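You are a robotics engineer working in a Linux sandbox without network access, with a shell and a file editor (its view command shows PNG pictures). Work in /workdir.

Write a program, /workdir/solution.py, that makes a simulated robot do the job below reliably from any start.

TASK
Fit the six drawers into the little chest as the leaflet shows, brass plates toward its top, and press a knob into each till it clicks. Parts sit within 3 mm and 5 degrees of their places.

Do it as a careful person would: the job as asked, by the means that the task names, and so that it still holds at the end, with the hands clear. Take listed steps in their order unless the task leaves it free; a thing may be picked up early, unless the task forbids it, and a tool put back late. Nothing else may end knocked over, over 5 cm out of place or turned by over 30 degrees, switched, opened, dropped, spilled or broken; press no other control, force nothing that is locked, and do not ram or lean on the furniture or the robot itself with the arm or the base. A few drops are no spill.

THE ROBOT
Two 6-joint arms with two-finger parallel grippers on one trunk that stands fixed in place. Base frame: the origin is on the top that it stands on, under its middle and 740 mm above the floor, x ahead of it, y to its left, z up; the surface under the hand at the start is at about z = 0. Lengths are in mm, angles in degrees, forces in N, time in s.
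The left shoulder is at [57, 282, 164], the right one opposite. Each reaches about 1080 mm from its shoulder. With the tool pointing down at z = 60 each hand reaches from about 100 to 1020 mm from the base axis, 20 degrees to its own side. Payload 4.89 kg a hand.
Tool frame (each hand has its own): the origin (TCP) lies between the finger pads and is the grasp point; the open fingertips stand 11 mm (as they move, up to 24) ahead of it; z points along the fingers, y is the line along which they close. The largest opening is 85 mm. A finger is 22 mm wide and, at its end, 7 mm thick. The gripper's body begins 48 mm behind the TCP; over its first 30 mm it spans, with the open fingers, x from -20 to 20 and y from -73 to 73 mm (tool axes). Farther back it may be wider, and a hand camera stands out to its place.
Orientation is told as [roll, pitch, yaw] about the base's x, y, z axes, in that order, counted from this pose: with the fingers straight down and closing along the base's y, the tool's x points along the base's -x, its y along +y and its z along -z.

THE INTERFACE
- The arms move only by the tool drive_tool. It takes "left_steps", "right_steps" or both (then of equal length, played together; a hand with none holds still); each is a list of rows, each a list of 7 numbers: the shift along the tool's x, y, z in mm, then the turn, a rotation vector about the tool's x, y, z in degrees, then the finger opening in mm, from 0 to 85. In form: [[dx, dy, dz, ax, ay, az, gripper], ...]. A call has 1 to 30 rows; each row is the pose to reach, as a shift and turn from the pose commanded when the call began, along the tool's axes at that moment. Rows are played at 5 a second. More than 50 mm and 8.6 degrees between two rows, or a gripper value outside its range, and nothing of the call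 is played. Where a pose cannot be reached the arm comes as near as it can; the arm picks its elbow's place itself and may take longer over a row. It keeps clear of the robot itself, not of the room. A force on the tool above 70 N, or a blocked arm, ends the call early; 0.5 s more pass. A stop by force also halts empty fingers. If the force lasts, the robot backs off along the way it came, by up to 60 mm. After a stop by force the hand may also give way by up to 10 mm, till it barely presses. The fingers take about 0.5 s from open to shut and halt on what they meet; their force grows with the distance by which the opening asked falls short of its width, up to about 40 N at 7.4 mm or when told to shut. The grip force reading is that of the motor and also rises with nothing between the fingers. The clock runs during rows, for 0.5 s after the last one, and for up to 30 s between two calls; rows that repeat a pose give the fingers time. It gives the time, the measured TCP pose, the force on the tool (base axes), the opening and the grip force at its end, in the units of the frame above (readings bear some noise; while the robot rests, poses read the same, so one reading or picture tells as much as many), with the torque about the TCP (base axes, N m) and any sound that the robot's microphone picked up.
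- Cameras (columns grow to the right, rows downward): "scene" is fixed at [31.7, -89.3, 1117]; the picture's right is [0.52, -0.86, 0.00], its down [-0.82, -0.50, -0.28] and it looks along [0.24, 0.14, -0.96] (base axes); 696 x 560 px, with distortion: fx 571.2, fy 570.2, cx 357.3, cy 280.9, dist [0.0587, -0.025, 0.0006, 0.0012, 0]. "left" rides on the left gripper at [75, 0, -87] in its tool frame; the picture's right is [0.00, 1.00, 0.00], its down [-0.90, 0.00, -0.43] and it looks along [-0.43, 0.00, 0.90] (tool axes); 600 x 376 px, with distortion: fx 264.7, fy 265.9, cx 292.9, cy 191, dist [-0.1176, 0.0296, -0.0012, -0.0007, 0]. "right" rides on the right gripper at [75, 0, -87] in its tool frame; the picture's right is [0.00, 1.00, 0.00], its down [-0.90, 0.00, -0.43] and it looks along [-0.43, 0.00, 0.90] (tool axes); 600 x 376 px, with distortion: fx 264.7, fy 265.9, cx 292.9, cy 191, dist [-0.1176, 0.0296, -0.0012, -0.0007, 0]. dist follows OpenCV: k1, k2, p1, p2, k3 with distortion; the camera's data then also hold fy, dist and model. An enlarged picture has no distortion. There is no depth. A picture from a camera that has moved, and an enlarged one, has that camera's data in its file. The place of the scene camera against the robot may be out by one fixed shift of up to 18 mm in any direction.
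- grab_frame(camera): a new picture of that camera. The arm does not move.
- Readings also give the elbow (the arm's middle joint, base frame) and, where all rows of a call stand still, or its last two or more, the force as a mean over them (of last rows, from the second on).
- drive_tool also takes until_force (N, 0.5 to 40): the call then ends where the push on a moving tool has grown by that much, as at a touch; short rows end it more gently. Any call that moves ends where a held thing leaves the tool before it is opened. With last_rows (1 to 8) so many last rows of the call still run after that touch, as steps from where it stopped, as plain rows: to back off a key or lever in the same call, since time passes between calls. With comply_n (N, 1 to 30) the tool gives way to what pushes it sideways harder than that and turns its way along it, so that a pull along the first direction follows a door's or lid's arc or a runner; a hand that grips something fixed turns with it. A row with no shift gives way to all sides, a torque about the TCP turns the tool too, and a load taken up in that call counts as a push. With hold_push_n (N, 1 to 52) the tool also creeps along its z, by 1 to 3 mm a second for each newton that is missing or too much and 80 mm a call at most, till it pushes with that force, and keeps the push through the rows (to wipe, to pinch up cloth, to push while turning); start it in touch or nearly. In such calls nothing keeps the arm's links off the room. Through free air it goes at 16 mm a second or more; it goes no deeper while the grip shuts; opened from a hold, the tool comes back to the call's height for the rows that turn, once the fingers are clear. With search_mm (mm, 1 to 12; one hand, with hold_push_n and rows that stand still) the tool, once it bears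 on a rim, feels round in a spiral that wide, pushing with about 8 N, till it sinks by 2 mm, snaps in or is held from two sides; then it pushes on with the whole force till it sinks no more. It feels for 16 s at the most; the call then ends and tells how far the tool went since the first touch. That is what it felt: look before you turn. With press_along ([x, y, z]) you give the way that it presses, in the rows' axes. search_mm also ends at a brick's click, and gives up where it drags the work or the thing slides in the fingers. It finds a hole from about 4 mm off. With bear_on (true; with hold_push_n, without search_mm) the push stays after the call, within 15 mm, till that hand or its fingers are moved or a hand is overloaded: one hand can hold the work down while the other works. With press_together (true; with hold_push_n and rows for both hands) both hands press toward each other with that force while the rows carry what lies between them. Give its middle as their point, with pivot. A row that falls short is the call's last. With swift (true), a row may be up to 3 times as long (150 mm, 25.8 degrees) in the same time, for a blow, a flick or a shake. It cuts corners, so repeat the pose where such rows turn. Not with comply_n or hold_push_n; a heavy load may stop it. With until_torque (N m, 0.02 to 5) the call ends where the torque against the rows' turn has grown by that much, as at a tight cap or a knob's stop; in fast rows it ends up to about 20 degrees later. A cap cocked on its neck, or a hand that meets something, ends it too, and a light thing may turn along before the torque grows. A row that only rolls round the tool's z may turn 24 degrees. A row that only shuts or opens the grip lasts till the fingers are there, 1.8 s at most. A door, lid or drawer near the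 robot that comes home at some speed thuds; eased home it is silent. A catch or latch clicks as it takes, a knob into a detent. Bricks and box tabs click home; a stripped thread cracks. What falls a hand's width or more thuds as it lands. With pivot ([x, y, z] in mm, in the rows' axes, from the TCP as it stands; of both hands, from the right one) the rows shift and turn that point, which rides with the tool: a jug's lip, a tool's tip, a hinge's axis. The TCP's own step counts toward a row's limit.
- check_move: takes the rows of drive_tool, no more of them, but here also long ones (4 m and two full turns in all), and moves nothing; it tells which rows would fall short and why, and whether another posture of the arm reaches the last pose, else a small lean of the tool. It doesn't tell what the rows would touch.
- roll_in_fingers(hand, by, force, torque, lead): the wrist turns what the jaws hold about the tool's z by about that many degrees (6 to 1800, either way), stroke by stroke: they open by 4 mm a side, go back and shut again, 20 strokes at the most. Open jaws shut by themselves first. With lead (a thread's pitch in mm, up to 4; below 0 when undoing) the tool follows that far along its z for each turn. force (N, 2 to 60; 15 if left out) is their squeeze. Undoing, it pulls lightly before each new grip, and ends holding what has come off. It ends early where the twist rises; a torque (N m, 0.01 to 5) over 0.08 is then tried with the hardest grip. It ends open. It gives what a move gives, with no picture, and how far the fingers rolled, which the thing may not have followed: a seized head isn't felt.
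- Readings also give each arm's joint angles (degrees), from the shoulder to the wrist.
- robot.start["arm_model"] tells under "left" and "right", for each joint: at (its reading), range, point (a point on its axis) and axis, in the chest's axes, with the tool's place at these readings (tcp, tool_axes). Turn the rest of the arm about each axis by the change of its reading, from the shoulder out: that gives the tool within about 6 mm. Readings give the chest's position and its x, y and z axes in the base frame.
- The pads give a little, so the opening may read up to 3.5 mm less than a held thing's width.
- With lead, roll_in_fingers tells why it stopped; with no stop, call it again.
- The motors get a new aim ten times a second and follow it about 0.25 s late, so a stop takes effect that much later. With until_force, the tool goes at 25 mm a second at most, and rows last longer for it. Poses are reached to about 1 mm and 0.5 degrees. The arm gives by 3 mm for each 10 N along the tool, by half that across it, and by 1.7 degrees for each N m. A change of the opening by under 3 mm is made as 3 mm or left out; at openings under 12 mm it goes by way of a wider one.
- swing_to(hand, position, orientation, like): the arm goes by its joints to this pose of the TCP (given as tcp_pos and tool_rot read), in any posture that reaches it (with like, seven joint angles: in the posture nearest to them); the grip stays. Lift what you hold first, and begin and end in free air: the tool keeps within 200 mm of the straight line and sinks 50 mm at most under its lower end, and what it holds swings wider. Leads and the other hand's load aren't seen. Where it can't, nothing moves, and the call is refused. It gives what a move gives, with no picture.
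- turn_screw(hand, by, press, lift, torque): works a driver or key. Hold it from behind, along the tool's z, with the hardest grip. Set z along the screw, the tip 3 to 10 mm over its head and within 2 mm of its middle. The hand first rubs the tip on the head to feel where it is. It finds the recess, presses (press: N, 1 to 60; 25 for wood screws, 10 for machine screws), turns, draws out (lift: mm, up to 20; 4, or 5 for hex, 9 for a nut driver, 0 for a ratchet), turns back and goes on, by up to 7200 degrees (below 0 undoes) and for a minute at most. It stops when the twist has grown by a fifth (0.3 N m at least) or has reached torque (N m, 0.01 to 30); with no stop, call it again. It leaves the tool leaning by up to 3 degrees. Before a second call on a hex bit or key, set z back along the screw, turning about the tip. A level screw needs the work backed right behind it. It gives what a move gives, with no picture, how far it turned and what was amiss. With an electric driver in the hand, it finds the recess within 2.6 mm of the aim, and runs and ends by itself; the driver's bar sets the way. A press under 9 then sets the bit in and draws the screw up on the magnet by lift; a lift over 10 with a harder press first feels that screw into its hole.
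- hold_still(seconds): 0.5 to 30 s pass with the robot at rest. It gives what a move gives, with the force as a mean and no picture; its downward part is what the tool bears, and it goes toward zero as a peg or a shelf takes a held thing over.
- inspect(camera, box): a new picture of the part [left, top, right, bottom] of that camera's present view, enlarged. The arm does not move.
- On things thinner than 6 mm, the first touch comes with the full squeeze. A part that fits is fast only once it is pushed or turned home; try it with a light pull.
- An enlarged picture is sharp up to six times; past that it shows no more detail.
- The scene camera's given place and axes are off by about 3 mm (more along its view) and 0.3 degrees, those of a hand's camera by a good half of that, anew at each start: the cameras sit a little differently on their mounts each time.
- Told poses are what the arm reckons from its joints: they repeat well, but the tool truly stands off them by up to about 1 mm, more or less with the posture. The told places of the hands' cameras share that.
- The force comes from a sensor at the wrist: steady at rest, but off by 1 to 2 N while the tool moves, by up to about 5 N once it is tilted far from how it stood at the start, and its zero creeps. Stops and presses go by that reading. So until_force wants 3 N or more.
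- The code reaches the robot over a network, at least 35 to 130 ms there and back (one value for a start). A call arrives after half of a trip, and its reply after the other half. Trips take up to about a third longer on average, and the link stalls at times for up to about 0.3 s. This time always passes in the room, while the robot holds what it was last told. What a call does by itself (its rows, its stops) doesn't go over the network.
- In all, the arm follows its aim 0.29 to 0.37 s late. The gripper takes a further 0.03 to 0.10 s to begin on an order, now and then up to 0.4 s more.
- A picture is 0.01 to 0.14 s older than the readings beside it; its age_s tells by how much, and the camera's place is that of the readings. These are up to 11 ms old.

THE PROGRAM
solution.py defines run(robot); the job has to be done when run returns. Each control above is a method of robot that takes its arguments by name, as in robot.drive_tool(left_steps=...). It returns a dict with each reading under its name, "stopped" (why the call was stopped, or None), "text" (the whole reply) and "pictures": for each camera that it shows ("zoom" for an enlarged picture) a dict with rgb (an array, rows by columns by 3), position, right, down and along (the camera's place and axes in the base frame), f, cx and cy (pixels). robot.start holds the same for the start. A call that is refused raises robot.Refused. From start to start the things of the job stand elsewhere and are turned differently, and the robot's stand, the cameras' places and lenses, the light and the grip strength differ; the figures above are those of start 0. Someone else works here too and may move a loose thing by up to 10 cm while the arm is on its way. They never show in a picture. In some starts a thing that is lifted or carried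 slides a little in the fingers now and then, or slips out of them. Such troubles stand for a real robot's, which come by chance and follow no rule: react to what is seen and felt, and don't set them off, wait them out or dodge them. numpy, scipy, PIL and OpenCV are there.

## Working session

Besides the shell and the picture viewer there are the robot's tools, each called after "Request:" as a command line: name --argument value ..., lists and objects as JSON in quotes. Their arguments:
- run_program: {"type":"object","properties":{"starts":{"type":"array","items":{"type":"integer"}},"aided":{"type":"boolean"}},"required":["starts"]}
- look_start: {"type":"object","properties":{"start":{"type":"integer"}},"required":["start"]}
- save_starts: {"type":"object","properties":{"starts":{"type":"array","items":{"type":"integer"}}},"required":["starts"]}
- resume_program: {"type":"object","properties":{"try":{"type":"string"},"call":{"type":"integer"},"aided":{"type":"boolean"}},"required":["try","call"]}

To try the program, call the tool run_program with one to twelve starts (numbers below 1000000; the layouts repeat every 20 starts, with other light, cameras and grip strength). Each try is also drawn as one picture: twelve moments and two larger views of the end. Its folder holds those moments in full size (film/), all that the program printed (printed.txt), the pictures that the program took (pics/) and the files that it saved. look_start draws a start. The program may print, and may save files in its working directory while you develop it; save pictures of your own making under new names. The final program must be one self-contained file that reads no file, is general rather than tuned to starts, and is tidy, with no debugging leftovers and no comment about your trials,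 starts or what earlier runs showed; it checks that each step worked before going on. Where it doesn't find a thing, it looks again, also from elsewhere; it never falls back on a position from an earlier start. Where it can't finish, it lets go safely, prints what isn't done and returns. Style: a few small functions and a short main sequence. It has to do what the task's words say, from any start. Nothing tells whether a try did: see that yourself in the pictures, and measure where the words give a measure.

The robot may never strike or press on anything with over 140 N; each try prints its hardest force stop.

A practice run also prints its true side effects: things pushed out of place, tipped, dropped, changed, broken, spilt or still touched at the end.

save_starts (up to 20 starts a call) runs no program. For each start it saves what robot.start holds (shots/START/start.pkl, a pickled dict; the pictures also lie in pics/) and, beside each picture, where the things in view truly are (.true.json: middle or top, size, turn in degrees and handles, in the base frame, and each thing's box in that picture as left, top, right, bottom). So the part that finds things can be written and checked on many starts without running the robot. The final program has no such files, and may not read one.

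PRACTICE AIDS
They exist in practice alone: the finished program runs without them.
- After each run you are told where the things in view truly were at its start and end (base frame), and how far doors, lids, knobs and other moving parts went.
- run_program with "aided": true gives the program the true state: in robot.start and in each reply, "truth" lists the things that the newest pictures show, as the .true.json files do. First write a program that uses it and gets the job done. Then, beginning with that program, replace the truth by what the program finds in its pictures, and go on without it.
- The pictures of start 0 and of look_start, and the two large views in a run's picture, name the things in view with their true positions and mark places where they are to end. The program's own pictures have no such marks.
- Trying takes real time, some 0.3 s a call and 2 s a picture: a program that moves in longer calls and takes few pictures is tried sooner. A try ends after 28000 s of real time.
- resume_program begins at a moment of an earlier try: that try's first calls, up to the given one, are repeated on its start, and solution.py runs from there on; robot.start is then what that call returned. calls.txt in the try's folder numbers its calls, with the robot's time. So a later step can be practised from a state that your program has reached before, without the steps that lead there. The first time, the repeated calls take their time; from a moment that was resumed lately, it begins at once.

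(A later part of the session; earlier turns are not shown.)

View /tmp/sheet2.png

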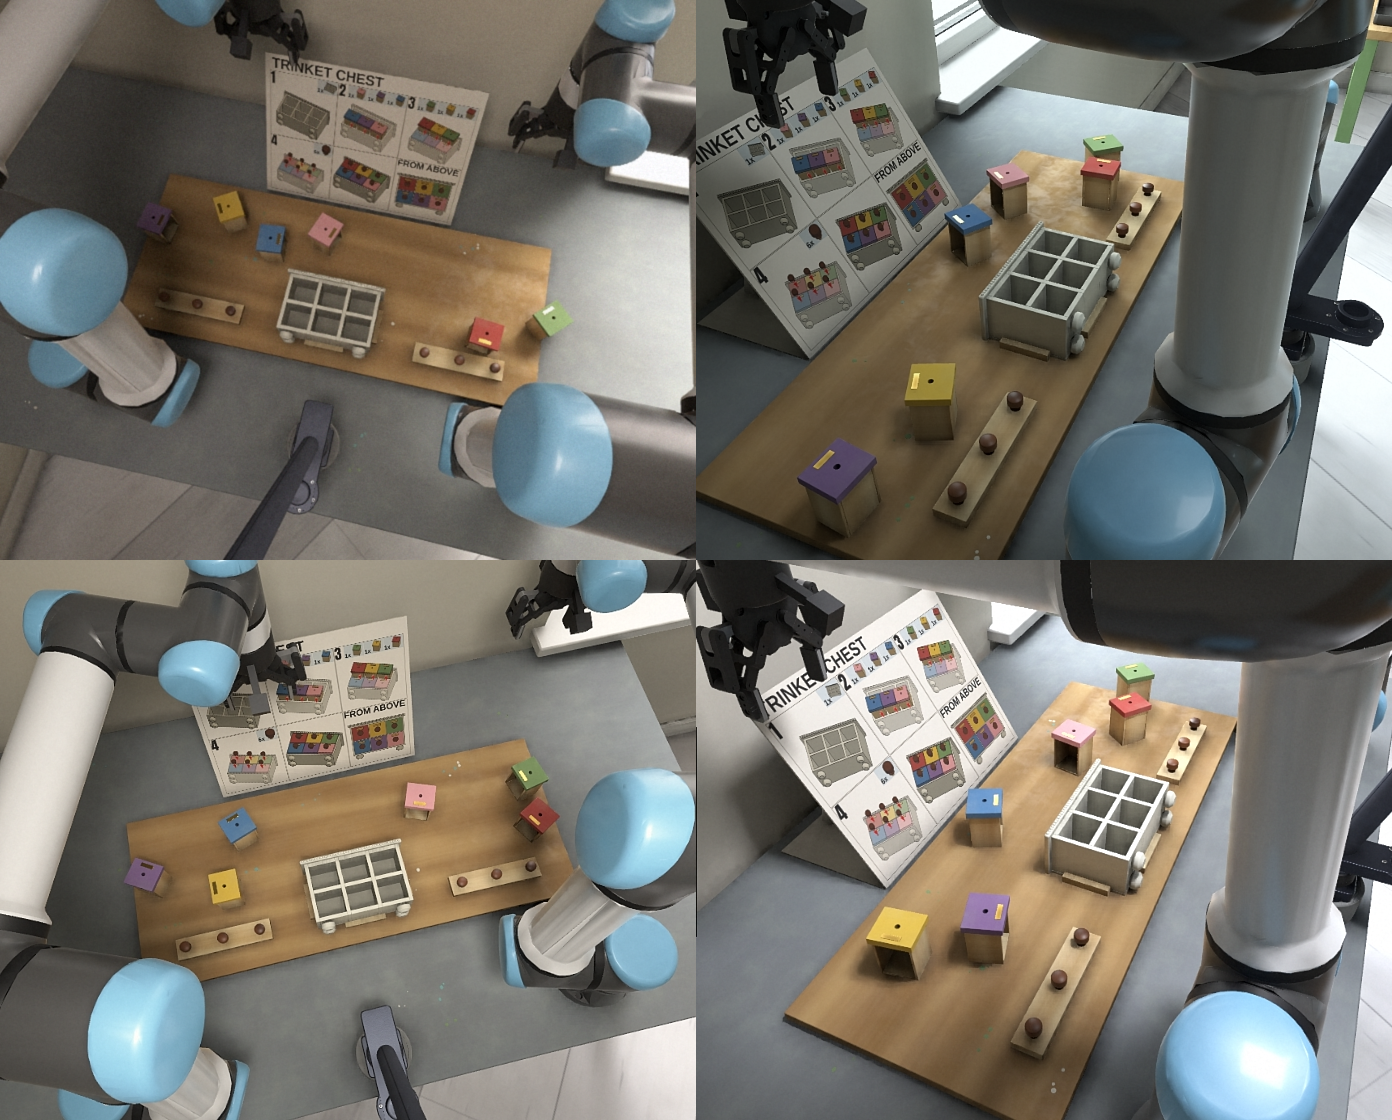

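View /tmp/sheet3.png

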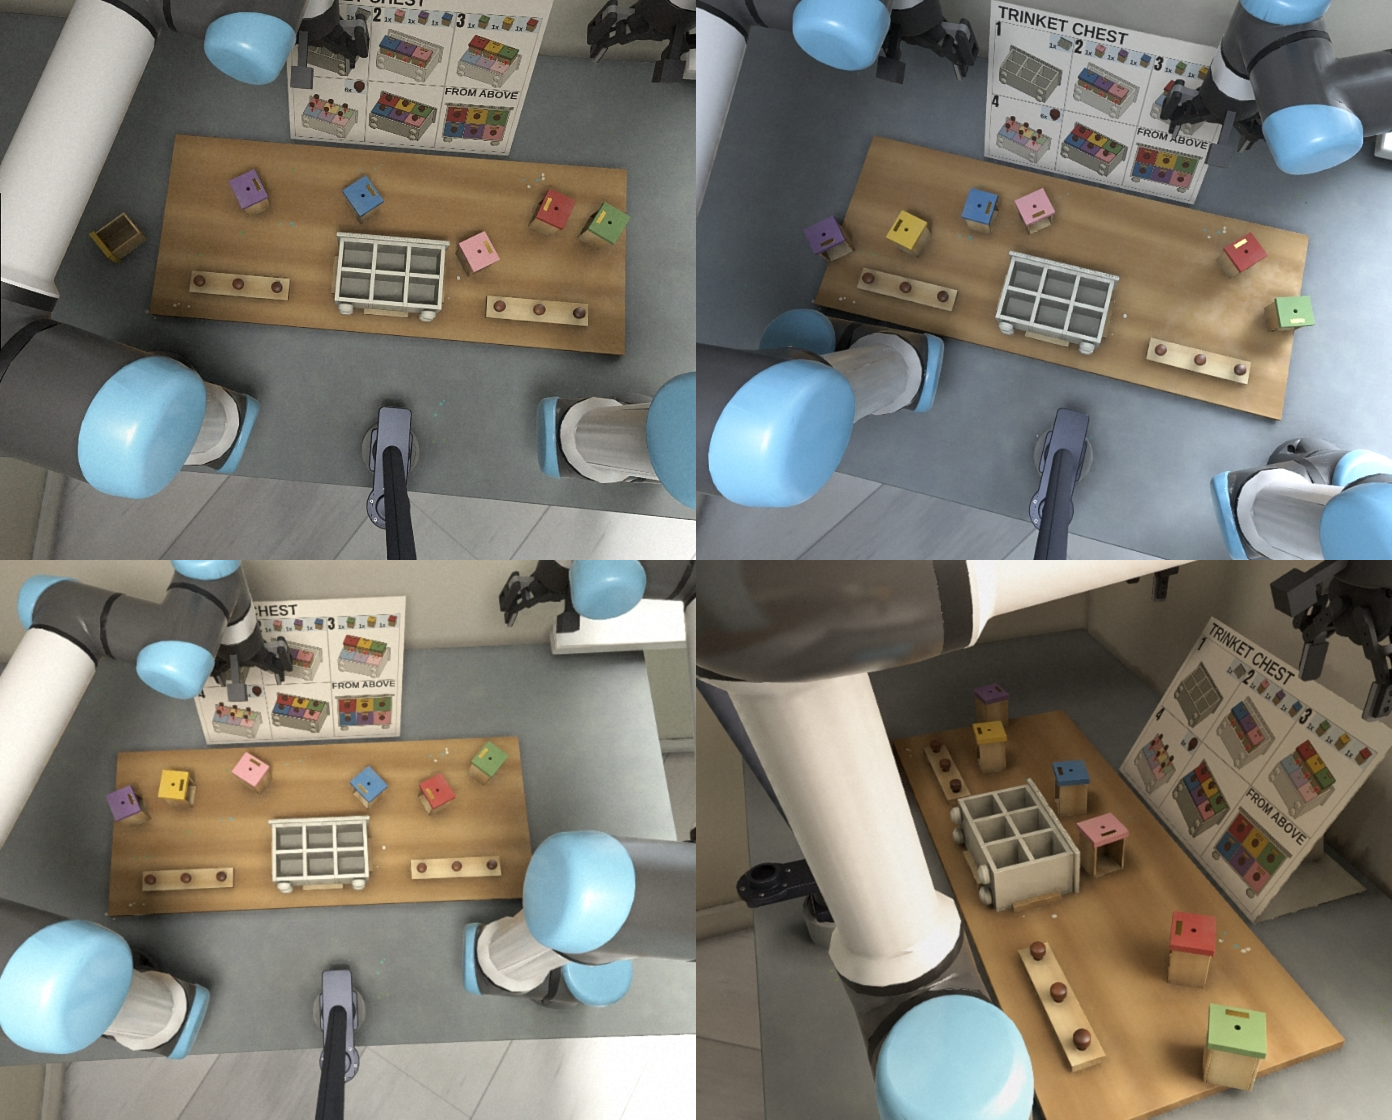

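View /tmp/sheet4.png

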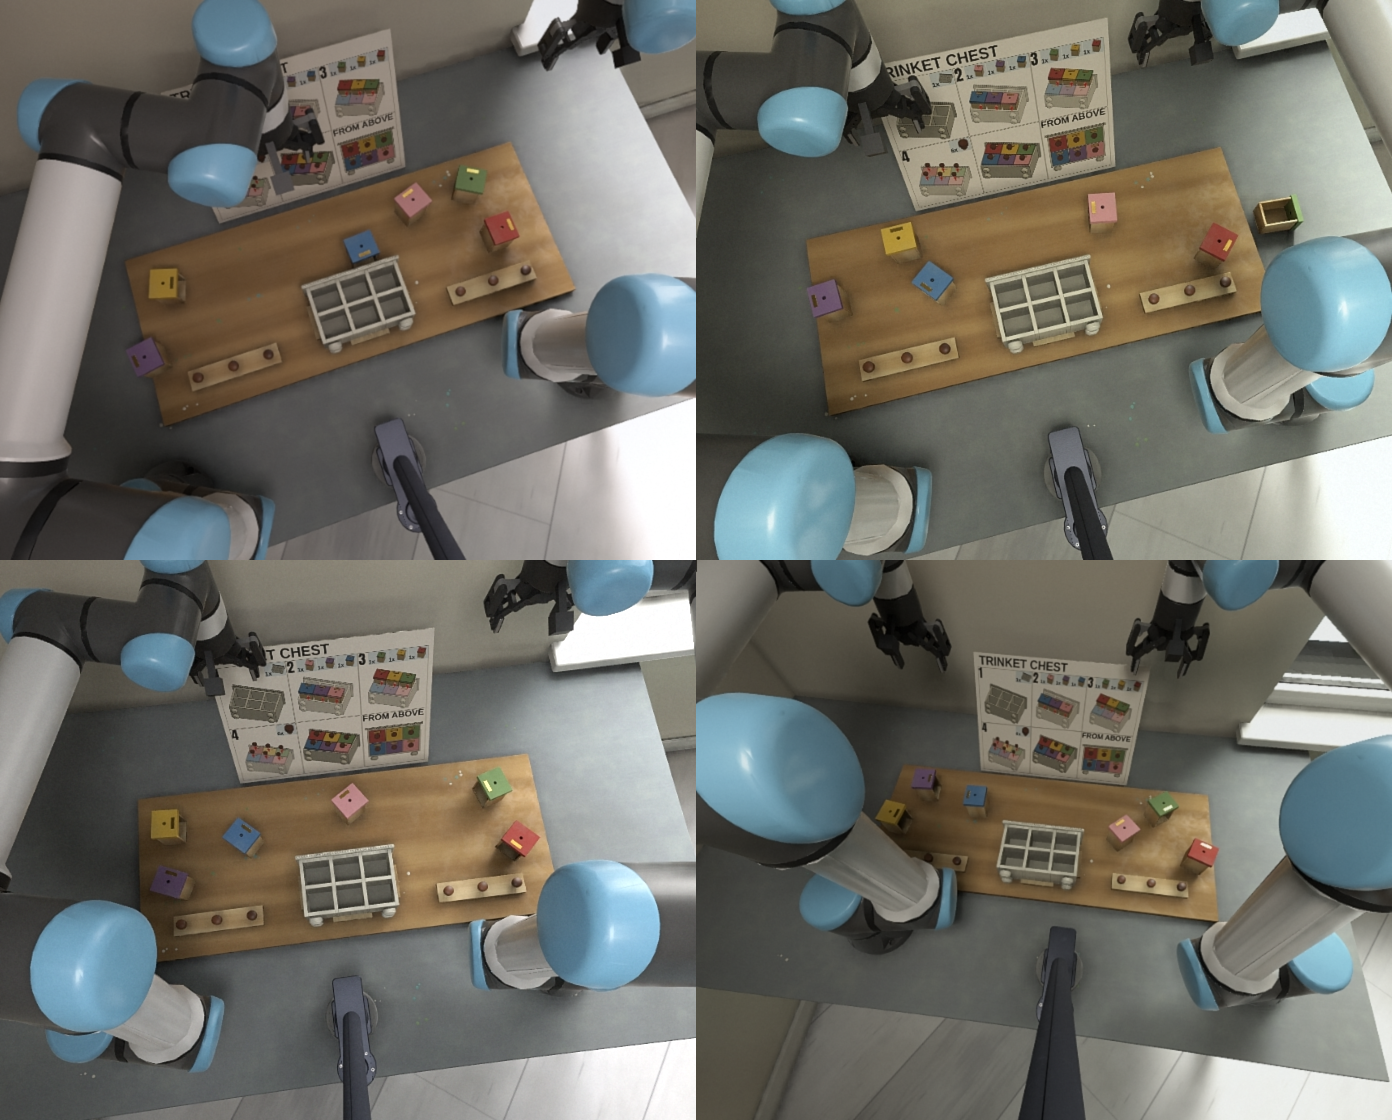

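```bash
mkdir -p /workdir/dev && cd /workdir && cat > dev/base0.py <<'EOF'
import numpy as np, cv2, pickle, time
from scipy.spatial.transform import Rotation as Rot
R0=np.diag([-1.,1,-1])
def rpy(r): return Rot.from_euler('xyz',r,degrees=True).as_matrix()@R0
def torpy(R): return Rot.from_matrix(R@R0.T).as_euler('xyz',degrees=True)
class Arm:
    def __init__(s,robot,side):
        s.robot=robot; s.side=side; s.take(robot.start); s.grip=min(85,s.opening)
    def take(s,r):
        s.r=r; s.p=np.array(r[s.side+'_tcp_pos'],float); s.R=rpy(r[s.side+'_tool_rot']); s.opening=r[s.side+'_opening']
        s.F=np.array(r[s.side+'_ft_force'])
    def rows(s,p,R,g,step=45,ang=8):
        d=s.R.T@(np.array(p)-s.p); w=Rot.from_matrix(s.R.T@R).as_rotvec(degrees=True)
        n=int(max(1,np.ceil(np.linalg.norm(d)/step),np.ceil(np.linalg.norm(w)/ang)))
        return [[*map(float,d*k/n),*map(float,w*k/n),float(g)] for k in range(1,n+1)]
    def go(s,p,R=None,g=None,step=45,hold=0,**kw):
        R=s.R if R is None else R
        if g is not None: s.grip=g
        rows=s.rows(p,R,s.grip,step)
        rows+= [rows[-1]]*hold
        t=time.time()
        r=s.robot.drive_tool(**{s.side+'_steps':rows},**kw); s.take(r)
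        print(s.side,'go',np.round(p,1),'->',s.p,r[s.side+'_tool_rot'],'F',s.F,'open',s.opening,r[s.side+'_grip_force'],'stop',r['stopped'],list(r.get('pictures',{})),'t',r['clock'],round(time.time()-t,1))
        return r
def save(name,r):
    pickle.dump(r,open(name+'.pkl','wb'))
EOF
cat dev/base0.py > solution.py; cat >> solution.py <<'EOF'
def run(robot):
    A=Arm(robot,'right'); L=Arm(robot,'left')
    L.go([400,400,350])
    r=A.go([480,40,330],rpy([0,-25,0]))
    print(r['text']); print(r.keys())
    z=robot.inspect(camera='right',box=[100,0,500,250]); print(z['text']); print({k:v for k,v in z['pictures']['zoom'].items() if k!='rgb'}, z['pictures']['zoom']['rgb'].shape)
    r=A.go([290,75,200],rpy([0,25,0]))
    z=robot.inspect(camera='right',box=[150,90,450,290]); print(z['pictures']['zoom']['rgb'].shape)
    print(z.get('truth'))
    r=A.go([380,20,170],rpy([0,0,0]))
    z=robot.inspect(camera='right',box=[150,0,450,200]); print(z['pictures']['zoom']['rgb'].shape)
    r=A.go([220,-195,110],rpy([0,0,0]))
    z=robot.inspect(camera='right',box=[240,60,340,160]); print(z['pictures']['zoom']['rgb'].shape)
    g=robot.grab_frame(camera='scene'); print(g['text'])
EOF
```

```text
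(no output)
```

Request:
run_program --starts '[0]' --aided true

```text
start 0: the program ran to its end; ended at 10 s after 10 calls; force stops 0; side effects: none; picture: runs/002_start0/film.png
truly, at the start (base frame, mm): small red drawer middle [413.0, -174.0, 51.0], turned 68.0 degrees; small yellow drawer middle [306.0, 323.0, 51.0], turned 154.0 degrees; small green drawer middle [344.0, -323.0, 51.0], turned -52.0 degrees; small blue drawer middle [370.0, 62.0, 51.0], turned 177.0 degrees; small purple drawer middle [309.0, 577.0, 24.0], turned 42.0 degrees; small pink drawer middle [382.0, -11.0, 51.0], turned 97.0 degrees; small wooden knob middle [215.0, 275.0, 33.0], turned -90.0 degrees; small wooden knob middle [215.0, 345.0, 33.0], turned -90.0 degrees; small wooden knob middle [215.0, 415.0, 33.0], turned -90.0 degrees; small wooden knob middle [215.0, -125.0, 33.0], turned -90.0 degrees; small wooden knob middle [215.0, -195.0, 33.0], turned -90.0 degrees; small wooden knob middle [215.0, -265.0, 33.0], turned -90.0 degrees; chest leaflet middle [610.0, 75.0, 133.0], turned -90.0 degrees; little chest middle [246.0, 75.0, 54.0], turned -90.0 degrees; chest carrying board middle [325.0, 75.0, 14.0], turned -90.0 degrees
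truly, at the end (base frame, mm): small red drawer middle [413.0, -174.0, 51.0], turned 68.0 degrees; small yellow drawer middle [306.0, 323.0, 51.0], turned 154.0 degrees; small green drawer middle [344.0, -323.0, 51.0], turned -52.0 degrees; small blue drawer middle [370.0, 62.0, 51.0], turned 177.0 degrees; small purple drawer middle [309.0, 577.0, 24.0], turned 42.0 degrees; small pink drawer middle [382.0, -11.0, 51.0], turned 97.0 degrees; small wooden knob middle [215.0, 275.0, 33.0], turned -90.0 degrees; small wooden knob middle [215.0, 345.0, 33.0], turned -90.0 degrees; small wooden knob middle [215.0, 415.0, 33.0], turned -90.0 degrees; small wooden knob middle [215.0, -125.0, 33.0], turned -90.0 degrees; small wooden knob middle [215.0, -195.0, 33.0], turned -90.0 degrees; small wooden knob middle [215.0, -265.0, 33.0], turned -90.0 degrees; little chest middle [246.0, 75.0, 54.0], turned -90.0 degrees; chest carrying board middle [325.0, 75.0, 14.0], turned -90.0 degrees
9 -0.2] open 85.2 0.1 stop None [] t 6.0 1.4
(377, 600, 3)
[{'name': 'small red drawer', 'centre': [413.0, -174.0, 51.0], 'size': [57.0, 51.0, 72.0], 'yaw': 68.0, 'tilt': 0, 'foot_top_z': [15.0, 87.0]}, {'name': 'small yellow drawer', 'centre': [306.0, 323.0, 51.0], 'size': [57.0, 51.0, 72.0], 'yaw': 154.0, 'tilt': 0, 'foot_top_z': [15.0, 87.0]}, {'name': 'small green drawer', 'centre': [344.0, -323.0, 51.0], 'size': [57.0, 51.0, 72.0], 'yaw': -52.0, 'tilt': 0, 'foot_top_z': [15.0, 87.0]}, {'name': 'small blue drawer', 'centre': [370.0, 62.0, 51.0], 'size': [57.0, 51.0, 72.0], 'yaw': 177.0, 'tilt': 0, 'foot_top_z': [15.0, 87.0]}, {'name': 'small purple drawer', 'centre': [309.0, 577.0, 24.0], 'size': [57.0, 51.0, 72.0], 'yaw': 42.0, 'tilt': 87, 'foot_top_z': [-3.0, 51.0]}, {'name': 'small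 pink drawer', 'centre': [382.0, -11.0, 51.0], 'size': [57.0, 51.0, 72.0], 'yaw': 97.0, 'tilt': 0, 'foot_top_z': [15.0, 87.0]}, {'name': 'small wooden knob', 'centre': [215.0, 275.0, 33.0], 'size': [20.0, 20.0, 28.0], 'yaw': -90.0, 'tilt': 0, 'foot_top_z': [19.0, 48.0]}, {'name': 'small wooden knob', 'centre': [215.0, 345.0, 33.0], 'size': [20.0, 20.0, 28.0], 'yaw': -90.0, 'tilt': 0, 'foot_top_z': [19.0, 48.0]}, {'name': 'small wooden knob', 'centre': [215.0, 415.0, 33.0], 'size': [20.0, 20.0, 28.0], 'yaw': -90.0, 'tilt': 0, 'foot_top_z': [19.0, 48.0]}, {'name': 'small wooden knob', 'centre': [215.0, -125.0, 33.0], 'size': [20.0, 20.0, 28.0], 'yaw': -90.0, 'tilt': 0, 'foot_top_z': [19.0, 48.0]}, {'name': 'small wooden knob', 'centre': [215.0, -195.0, 33.0], 'size': [20.0, 20.0, 28.0], 'yaw': -90.0, 'tilt': 0, 'foot_top_z': [19.0, 48.0]}, {'name': 'small wooden knob', 'centre': [215.0, -265.0, 33.0], 'size': [20.0, 20.0, 28.0], 'yaw': -90.0, 'tilt': 0, 'foot_top_z': [19.0, 48.0]}, {'name': 'little chest', 'centre': [246.0, 75.0, 54.0], 'size': [198.0, 137.0, 77.0], 'yaw': -90.0, 'tilt': 0, 'foot_top_z': [15.0, 92.0]}, {'name': 'chest carrying board', 'centre': [325.0, 75.0, 14.0], 'size': [860.0, 350.0, 27.0], 'yaw': -90.0, 'tilt': 0, 'foot_top_z': [0.0, 27.0]}, {'name': 'chest leaflet', 'centre': [610.0, 75.0, 133.0], 'size': [420.0, 193.0, 265.0], 'yaw': -90.0, 'tilt': 0, 'foot_top_z': [0.0, 265.0]}]
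right go [380  20 170] -> [379.1  19.9 169.1] [0.0, 0.5, 0.1] F [-0.5  0.4  0.2] open 85.2 0.0 stop None [] t 7.7 1.1
(377, 600, 3)
right go [ 220 -195  110] -> [ 219.5 -194.3  108.8] [0.2, -0.2, -0.4] F [0.1 0.6 0. ] open 85.2 0.1 stop None [] t 10.1 1.7
(377, 600, 3)
taken
```

```bash
cd /workdir; ls -R runs/002_start0; cat runs/002_start0/calls.txt | cut -c1-200; cut -c1-400 runs/002_start0/printed.txt | head -40
```

```text
runs/002_start0:
calls.txt
film
film.png
pics
printed.txt
solution.py

runs/002_start0/film:
00_0s.png
01_0s.png
02_6s.png
03_6s.png
04_6s.png
05_6s.png
06_10s.png
07_10s.png
08_10s.png
09_10s.png
10_10s.png
11_10s.png

runs/002_start0/pics:
000_left.json
000_left.png
000_right.json
000_right.png
000_scene.json
000_scene.png
003_zoom.json
003_zoom.png
006_zoom.json
006_zoom.png
008_zoom.json
008_zoom.png
010_zoom.json
010_zoom.png
011_scene.json
011_scene.png
1 1.6 s drive_tool
2 3.6 s drive_tool
3 3.8 s inspect
4 6.0 s drive_tool
5 6.1 s inspect
6 7.7 s drive_tool
7 7.9 s inspect
8 10.1 s drive_tool
9 10.3 s inspect
10 10.4 s grab_frame
left go [400 400 350] -> [400.  399.6 349.8] [-0.2, -0.1, 0.0] F [-0.1  0.3  0.4] open 85.2 0.0 stop None [] t 1.6 1.0
right go [480  40 330] -> [479.9  40.1 330.2] [0.2, -25.0, 0.0] F [ 1.   0.5 -0.1] open 85.2 0.1 stop None [] t 3.6 1.3
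clock: 3.6
left_tcp_pos: [400.0, 399.7, 349.8]
left_tool_rot: [0.0, 0.1, 0.0]
left_ft_force: [0.2, 0.2, 0.4]
left_ft_torque: [-0.02, 0.02, 0.01]
left_opening: 85.2
left_grip_force: 0.1
left_joint angles: [-19.7, -24.5, 0.0, 108.5, 83.9, 90.0, -19.7]
left_elbow: [-104.1, 354.0, 550.9]
right_tcp_pos: [479.9, 40.1, 330.2]
right_tool_rot: [0.2, -25.0, 0.0]
right_ft_force: [1.0, 0.5, -0.1]
right_ft_torque: [-0.07, 0.12, -0.02]
right_opening: 85.2
right_grip_force: 0.1
right_joint angles: [41.4, 8.4, 0.0, 91.6, 119.4, 106.1, 38.6]
right_elbow: [102.0, -374.1, 585.1]
right joints allow a turn about the tool's z of: [130.0, -210.0]
chest position: [0.2, -0.1, 164.1]
chest axes: [[1.0, 0.0, 0.0], [0.0, 1.0, 0.0], [0.0, 0.0, 1.0]]
dict_keys(['stopped', 'text', 'clock', 'left_tcp_pos', 'left_tool_rot', 'left_ft_force', 'left_ft_torque', 'left_opening', 'left_grip_force', 'left_joint angles', 'left_elbow', 'right_tcp_pos', 'right_tool_rot', 'right_ft_force', 'right_ft_torque', 'right_opening', 'right_grip_force', 'right_joint angles', 'right_elbow', "right joints allow a turn about the tool's z of", 'chest position', 'chest a
1.35 times; it has an f, cx and cy of its own
{'position': array([374.7,  39.8, 378.4]), 'right': array([-0.0012,  1.    ,  0.0034]), 'down': array([ 0.6379, -0.0018,  0.7702]), 'along': array([ 0.7702,  0.0031, -0.6379]), 'f': 356.2, 'cx': 287.8, 'cy': 288.0, 'age_s': 0.051} (377, 600, 3)
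right go [290  75 200] -> [290.4  75.1 200.7] [-0.1, 24.7, 0.0] F [-0.5 -0.9 -0.2] open 85.2 0.1 stop None [] t 6.0 1.4
(377, 600, 3)
[{'name': 'small red drawer', 'centre': [413.0, -174.0, 51.0], 'size': [57.0, 51.0, 72.0], 'yaw': 68.0, 'tilt': 0, 'foot_top_z': [15.0, 87.0]}, {'name': 'small yellow drawer', 'centre': [306.0, 323.0, 51.0], 'size': [57.0, 51.0, 72.0], 'yaw': 154.0, 'tilt': 0, 'foot_top_z': [15.0, 87.0]}, {'name': 'small green drawer', 'centre': [344.0, -323.0, 51.0], 'size': [57.0, 51.0, 72.0], 'yaw': -52.0, 'til
right go [380  20 170] -> [379.1  19.9 169.1] [0.0, 0.5, 0.1] F [-0.5  0.4  0.2] open 85.2 0.0 stop None [] t 7.7 1.1
(377, 600, 3)
right go [ 220 -195  110] -> [ 219.5 -194.3  108.8] [0.2, -0.2, -0.4] F [0.1 0.6 0. ] open 85.2 0.1 stop None [] t 10.1 1.7
(377, 600, 3)
taken
```

```bash
cd /workdir; cat > dev/sheet.py <<'EOF'
import sys
from PIL import Image
out=sys.argv[1]; cols=int(sys.argv[2]); fs=sys.argv[3:]
ims=[Image.open(f).convert('RGB') for f in fs]
w=max(i.width for i in ims); h=max(i.height for i in ims)
rows=(len(ims)+cols-1)//cols
S=Image.new('RGB',(w*cols,h*rows))
for k,i in enumerate(ims): S.paste(i,((k%cols)*w,(k//cols)*h))
if S.width>1800: S=S.resize((1800,int(S.height*1800/S.width)),Image.LANCZOS)
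S.save(out)
EOF
python3 dev/sheet.py /tmp/a.png 2 runs/002_start0/pics/*zoom.png; cat runs/002_start0/pics/*zoom.json
```

```text
{"position": [374.7, 39.8, 378.4], "right": [-0.0012, 1.0, 0.0034], "down": [0.6379, -0.0018, 0.7702], "along": [0.7702, 0.0031, -0.6379], "f": 356.2, "cx": 287.8, "cy": 288.0, "age_s": 0.051}{"position": [258.6, 74.9, 312.3], "right": [-0.002, 1.0, -0.001], "down": [0.9999, 0.002, 0.0106], "along": [0.0106, -0.001, -0.9999], "f": 472.3, "cx": 285.1, "cy": 189.6, "age_s": 0.029}{"position": [304.1, 19.6, 257.8], "right": [-0.0021, 1.0, 0.0002], "down": [0.9059, 0.0018, 0.4236], "along": [0.4236, 0.0011, -0.9059], "f": 457.4, "cx": 285.1, "cy": 360.1, "age_s": 0.053}{"position": [143.7, -194.3, 196.7], "right": [0.0062, 1.0, 0.0024], "down": [0.902, -0.0067, 0.4316], "along": [0.4316, -0.0005, -0.9021], "f": 962.0, "cx": 310.6, "cy": 488.8, "age_s": 0.028}
```

View /tmp/a.png

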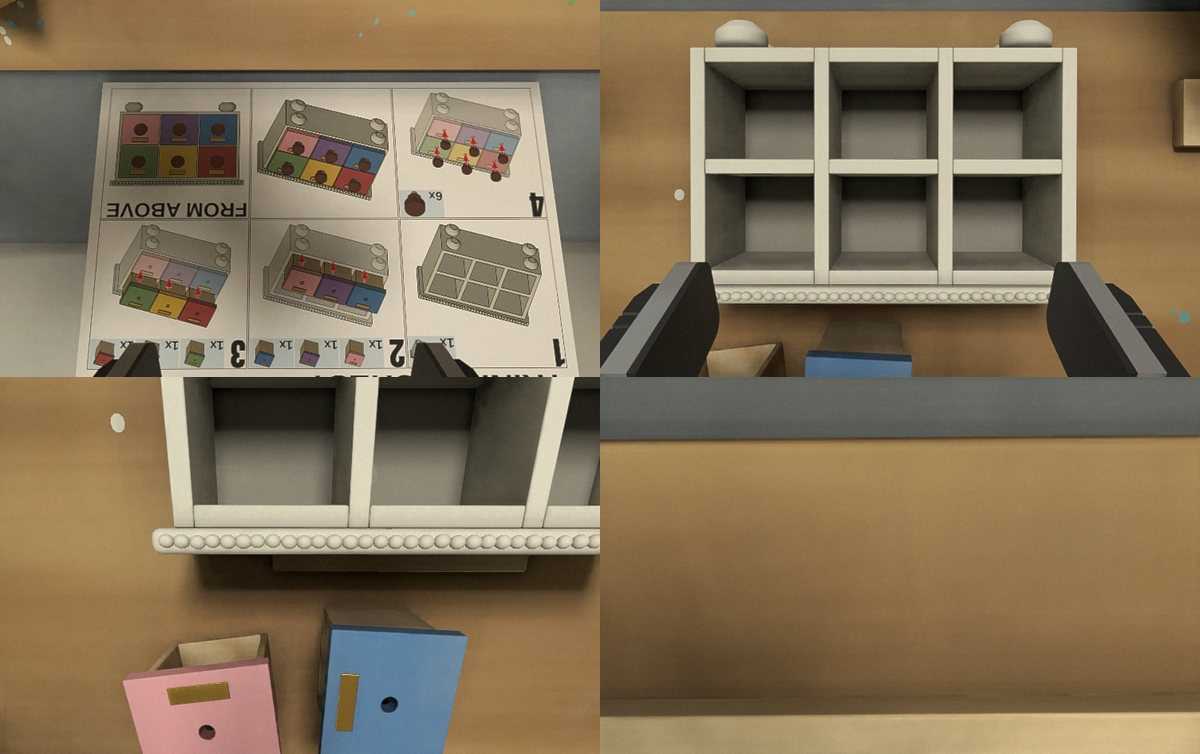

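```bash
cd /workdir && cat >> dev/base0.py <<'EOF'
def proj(c,P):
    P=np.asarray(P,float); d=P-c['position']
    x=d@c['right']/(d@c['along']); y=d@c['down']/(d@c['along'])
    if 'dist' in c:
        k1,k2,p1,p2,k3=c['dist']; r2=x*x+y*y; g=1+k1*r2+k2*r2*r2
        x,y=x*g+2*p1*x*y+p2*(r2+2*x*x), y*g+p1*(r2+2*y*y)+2*p2*x*y
    return np.stack([c['cx']+c['f']*x,c['cy']+c.get('fy',c['f'])*y],-1)
def camof(A):
    c0=A.robot.start['pictures'][A.side]; R=rpy(A.robot.start[A.side+'_tool_rot']); p=np.array(A.robot.start[A.side+'_tcp_pos'])
    T=A.R@R.T
    c={k:v for k,v in c0.items() if k!='rgb'}
    c['position']=A.p+T@(c0['position']-p)
    for k in('right','down','along'): c[k]=T@c0[k]
    return c
def zoom(A,P,half):
    c=camof(A); u=proj(c,P); h=max(31,half*c['f']/((np.array(P)-c['position'])@c['along'])); w=h*1.59
    x=np.clip(u[0],w,600-w); y=np.clip(u[1],h,376-h)
    z=A.robot.inspect(camera=A.side,box=[int(x-w),int(y-h),int(x+w),int(y+h)])
    print('zoom',np.round(u),z['text'])
    return z['pictures']['zoom']
def aim(A,P,dist,R):
    """TCP pose so that the camera looks at P from dist"""
    along=R@np.array([-0.43,0,0.903]); return np.array(P)-along*dist-R@np.array([75,0,-87.])
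EOF
cat dev/base0.py > solution.py; cat >> solution.py <<'EOF'
def run(robot):
    A=Arm(robot,'right'); L=Arm(robot,'left')
    L.go([400,400,350])
    K=[215,-125,35]; D=[413,-174,51]
    for P,half,d,r in [(K,22,210,[0,-25,0]),(K,22,170,[0,25,0]),(D,50,230,[0,-30,0]),([413,-174,87],35,170,[0,25,68])]:
        R=rpy(r); A.go(A.p+[0,0,60]) if A.p[2]<200 else None
        p=aim(A,P,d,R); A.go(p,R); zoom(A,P,half)
    # small corrections
    A.go([215,-125,150],rpy([0,0,0]),40)
    for i in range(3): A.go([215,-125,80],rpy([0,0,0]))
    zoom(A,K,30)
    A.go([215,-125,58],rpy([0,0,0]));A.go([215,-125,58],rpy([0,0,0]))
    zoom(A,K,30)
    A.go(A.p,g=0,hold=3); zoom(A,K,30)
    r=A.go([215,-125,150]); print(r['text']); zoom(A,A.p+[0,0,-20],30)
    A.go([400,-50,200])
    R=rpy([-45,0,0])@np.eye(3)
    R=rpy([0,-55,0]); R=Rot.from_euler('z',-90,degrees=True).as_matrix()@R
    P=A.p+[0,0,-20]
    L.go(aim(L,P,230,R),R); zoom(L,P,30)
    A.go(A.p,rpy([0,0,90])); zoom(L,P,30)
EOF
```

```text
(no output)
```

Request:
run_program --starts '[0]'

```text
start 0: the program ran to its end; ended at 37 s after 29 calls; force stops 0; side effects: chest knob3 is still touched; picture: runs/003_start0/film.png
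truly, at the start (base frame, mm): small red drawer middle [413.0, -174.0, 51.0], turned 68.0 degrees; small yellow drawer middle [306.0, 323.0, 51.0], turned 154.0 degrees; small green drawer middle [344.0, -323.0, 51.0], turned -52.0 degrees; small blue drawer middle [370.0, 62.0, 51.0], turned 177.0 degrees; small purple drawer middle [309.0, 577.0, 24.0], turned 42.0 degrees; small pink drawer middle [382.0, -11.0, 51.0], turned 97.0 degrees; small wooden knob middle [215.0, 275.0, 33.0], turned -90.0 degrees; small wooden knob middle [215.0, 345.0, 33.0], turned -90.0 degrees; small wooden knob middle [215.0, 415.0, 33.0], turned -90.0 degrees; small wooden knob middle [215.0, -125.0, 33.0], turned -90.0 degrees; small wooden knob middle [215.0, -195.0, 33.0], turned -90.0 degrees; small wooden knob middle [215.0, -265.0, 33.0], turned -90.0 degrees; chest leaflet middle [610.0, 75.0, 133.0], turned -90.0 degrees; little chest middle [246.0, 75.0, 54.0], turned -90.0 degrees; chest carrying board middle [325.0, 75.0, 14.0], turned -90.0 degrees
truly, at the end (base frame, mm): small red drawer middle [413.0, -174.0, 51.0], turned 69.0 degrees; small yellow drawer middle [306.0, 323.0, 51.0], turned 154.0 degrees; small green drawer middle [344.0, -323.0, 51.0], turned -52.0 degrees; small blue drawer middle [370.0, 62.0, 51.0], turned 177.0 degrees; small purple drawer middle [309.0, 577.0, 24.0], turned 42.0 degrees; small pink drawer middle [382.0, -11.0, 51.0], turned 97.0 degrees; small wooden knob middle [215.0, 275.0, 33.0], turned -90.0 degrees; small wooden knob middle [215.0, 345.0, 33.0], turned -90.0 degrees; small wooden knob middle [215.0, 415.0, 33.0], turned -90.0 degrees; small wooden knob middle [401.0, -50.0, 176.0], turned -1.0 degrees; small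 wooden knob middle [215.0, -195.0, 33.0], turned -90.0 degrees; small wooden knob middle [215.0, -265.0, 33.0], turned -90.0 degrees; little chest middle [246.0, 75.0, 54.0], turned -90.0 degrees; chest carrying board middle [325.0, 75.0, 14.0], turned -90.0 degrees; chest leaflet middle [610.0, 75.0, 133.0], turned -90.0 degrees
o [ 215 -125  150] -> [ 214.5 -125.5  149.1] [-0.2, -0.3, 0.2] F [0.1 0.5 0.2] open 40.0 0.0 stop None [] t 18.7 3.2
right go [ 215 -125   80] -> [ 214.9 -124.8   80.3] [0.2, 0.2, -0.2] F [-0.3  0.5  0.3] open 40.0 0.0 stop None [] t 19.9 2.9
right go [ 215 -125   80] -> [ 214.8 -124.8   80.3] [-0.2, -0.2, 0.3] F [ 0.  -0.1  0. ] open 40.0 0.2 stop None [] t 20.9 1.4
right go [ 215 -125   80] -> [ 214.8 -124.7   79.1] [0.2, 0.1, -0.2] F [-0.1  0.2 -0.1] open 40.0 0.0 stop None [] t 21.9 1.1
zoom [292. 211.] 3.54 times; it has an f, cx and cy of its own
right go [ 215 -125   58] -> [ 215.4 -125.3   58.3] [-0.2, -0.2, -0.2] F [-0.2  0.1  0.3] open 40.0 0.0 stop None [] t 23.1 1.4
right go [ 215 -125   58] -> [ 215.5 -125.4   58.1] [0.3, 0.1, 0.3] F [-0.4  0.4  0.2] open 40.0 0.1 stop None [] t 24.1 1.2
zoom [294. 231.] 3.06 times; it has an f, cx and cy of its own
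right go [ 215.5 -125.4   58.1] -> [ 215.4 -125.4   58. ] [0.3, 0.1, 0.3] F [-0.4  0.3 -0.1] open 20.1 39.7 stop None [] t 26.1 3.5
zoom [294. 231.] 3.06 times; it has an f, cx and cy of its own
right go [ 215 -125  150] -> [ 214.3 -124.8  149.5] [0.3, 0.1, 0.3] F [-0.8  0.1 -0.4] open 20.1 39.6 stop None [] t 27.7 2.7
clock: 27.7
left_tcp_pos: [399.9, 399.7, 350.0]
left_tool_rot: [0.0, 0.1, 0.0]
left_ft_force: [-0.1, 0.3, 0.6]
left_ft_torque: [-0.02, -0.02, 0.01]
left_opening: 85.2
left_grip_force: 0.0
left_joint angles: [-19.8, -24.5, 0.0, 108.5, 83.9, 90.0, -19.8]
left_elbow: [-104.1, 354.0, 550.9]
right_tcp_pos: [214.3, -124.8, 149.5]
right_tool_rot: [0.3, 0.1, 0.3]
right_ft_force: [-0.8, 0.1, -0.4]
right_ft_torque: [-0.02, -0.12, -0.03]
right_opening: 20.1
right_grip_force: 39.6
right_joint angles: [38.5, -20.5, 0.0, 136.3, 115.9, 89.8, 38.2]
right_elbow: [-61.1, -507.0, 562.0]
right joints allow a turn about the tool's z of: [130.0, -210.0]
chest position: [0.2, -0.1, 164.1]
chest axes: [[1.0, 0.0, 0.0], [0.0, 1.0, 0.0], [0.0, 0.0, 1.0]]
zoom [293. 235.] 2.99 times; it has an f, cx and cy of its own
right go [400 -50 200] -> [401.  -49.7 199.8] [0.3, 0.1, 0.3] F [-0.4  0.4 -0.3] open 20.1 39.7 stop None [] t 29.7 3.9
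left go [401.   62.9 229.4] -> [400.7  63.4 228.4] [-0.3, -54.6, -89.5] F [-0.7  0.5  0.5] open 85.2 0.1 stop None [] t 33.1 9.1
zoom [292. 194.] 5.41 times; it has an f, cx and cy of its own
right go [401.  -49.7 199.8] -> [400.9 -49.9 200. ] [0.1, 0.1, 89.7] F [-0.3 -0.1 -0.2] open 20.1 39.9 stop None [] t 36.5 8.4
zoom [292. 194.] 5.41 times; it has an f, cx and cy of its own
```

```bash
cd /workdir; python3 dev/sheet.py /tmp/a.png 3 runs/003_start0/pics/*zoom.png; head -14 runs/003_start0/printed.txt | cut -c1-200; ls runs/003_start0/pics/*zoom.png
```

```text
left go [400 400 350] -> [399.7 399.7 350.1] [-0.2, -0.1, 0.0] F [-0.1  0.4  0.5] open 85.2 0.0 stop None [] t 1.6 1.4
right go [ 157.8 -125.   121.5] -> [ 158.  -125.2  122.2] [0.1, -25.1, -0.2] F [1.1 0.7 0.1] open 85.2 0.1 stop None [] t 4.4 2.6
zoom [293. 190.] 6.03 times; it has an f, cx and cy of its own
right go [ 158.  -125.2  182.2] -> [ 157.9 -125.2  181.7] [0.2, -24.8, -0.1] F [0.8 0.6 0. ] open 85.2 0.1 stop None [] t 5.8 1.0
right go [ 244.8 -125.    94.5] -> [ 245.  -124.7   94.7] [0.1, 24.9, 0.0] F [-1.3 -0.6 -0.3] open 85.2 0.1 stop None [] t 8.0 2.9
zoom [292. 191.] 5.52 times; it has an f, cx and cy of its own
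right go [ 245.  -124.7  154.7] -> [ 244.7 -125.1  154.8] [0.1, 24.6, 0.0] F [-1.2 -0.5 -0.6] open 85.2 0.1 stop None [] t 9.4 1.7
right go [ 332.  -174.   143.6] -> [ 332.4 -173.4  143.5] [-0.2, -29.5, 0.0] F [1.1 1.  0.8] open 85.2 0.1 stop None [] t 11.6 4.2
zoom [293. 192.] 3.22 times; it has an f, cx and cy of its own
right go [ 332.4 -173.4  203.5] -> [ 332.3 -174.   203.3] [-0.2, -29.6, 0.1] F [1.1 0.9 0.1] open 85.2 0.0 stop None [] t 13.0 2.0
right go [ 424.2 -146.3  146.5] -> [ 424.3 -145.9  146.8] [0.1, 25.0, 68.0] F [-2.  -0.9  0.1] open 85.2 0.0 stop None [] t 16.0 2.7
zoom [293. 190.] 3.43 times; it has an f, cx and cy of its own
right go [ 215 -125  150] -> [ 214.5 -125.5  149.1] [-0.2, -0.3, 0.2] F [0.1 0.5 0.2] open 40.0 0.0 stop None [] t 18.7 3.2
right go [ 215 -125   80] -> [ 214.9 -124.8   80.3] [0.2, 0.2, -0.2] F [-0.3  0.5  0.3] open 40.0 0.0 stop None [] t 19.9 2.9
runs/003_start0/pics/003_zoom.png
runs/003_start0/pics/007_zoom.png
runs/003_start0/pics/011_zoom.png
runs/003_start0/pics/014_zoom.png
runs/003_start0/pics/020_zoom.png
runs/003_start0/pics/024_zoom.png
runs/003_start0/pics/026_zoom.png
runs/003_start0/pics/028_zoom.png
runs/003_start0/pics/032_zoom.png
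runs/003_start0/pics/035_zoom.png
```

View /tmp/a.png

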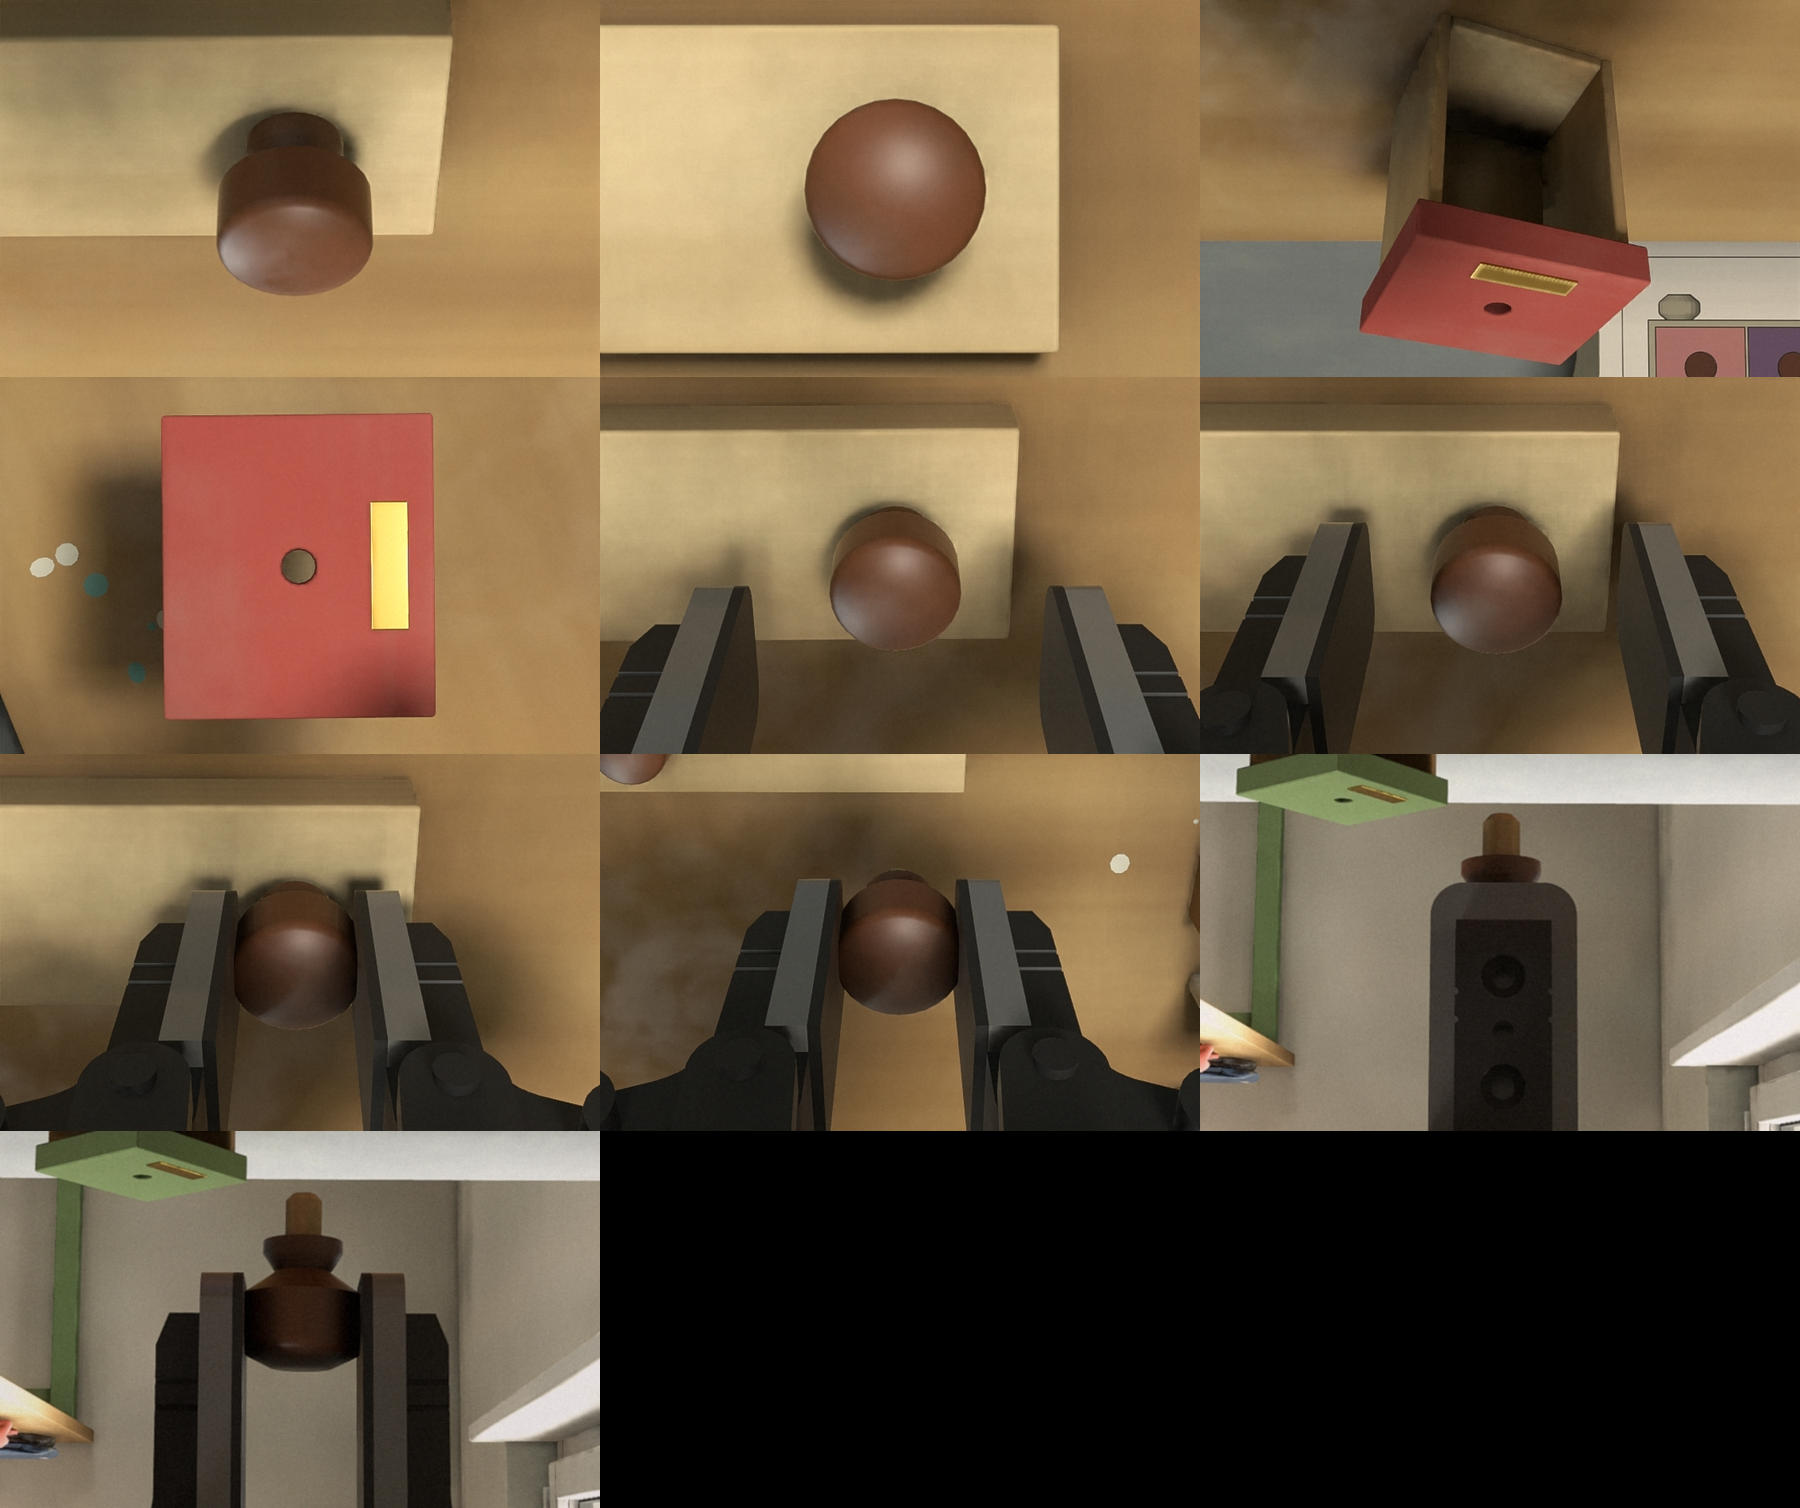

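```bash
cd /workdir; cat dev/base0.py > solution.py; cat >> solution.py <<'EOF'
def run(robot):
    A=Arm(robot,'right'); L=Arm(robot,'left')
    L.go([400,400,350])
    A.go([300,40,200],rpy([0,0,0]))
    def d(row,n=1,**kw):
        p0=A.p.copy(); r=robot.drive_tool(right_steps=[row+[85]]*n,**kw); A.take(r)
        print(row,n,A.p,np.round(A.p-p0,1),r['right_tool_rot'],r['clock'])
    d([0,0,0,0,0,0]);d([0,0,0,0,0,0],3)
    for i in range(6): d([0.3,0,0,0,0,0])
    for i in range(6): d([0,-0.1,0,0,0,0])
    for i in range(4): d([0,0,10,0,0,0])
    for i in range(4): d([0,0,-10,0,0,0],4)
    for i in range(4): d([0,1,0,0,0,0],4)
    for i in range(4): d([0,0,0,0,0,0.3],1)
    for i in range(4): d([0,0,3,0,0,0],1,until_force=10)
    for i in range(4): d([0,2,0,0,0,0],1)
    for i in range(4): d([0,-2,0,0,0,0],1)
    for P in ([215,415,58],[215,345,58],[215,275,58],[264,498,100],[215,-365,58]):
        for arm in (L,A):
            for yaw in (0,90,-90):
                R=rpy([0,0,yaw]); dd=arm.R.T@(np.array(P)-arm.p); w=Rot.from_matrix(arm.R.T@R).as_rotvec(degrees=True)
                r=robot.check_move(**{arm.side+'_steps':[[*map(float,dd),*map(float,w),40]]})
                print(P,arm.side,yaw,r['text'][:300], list(r))
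EOF
```

```text
(no output)
```

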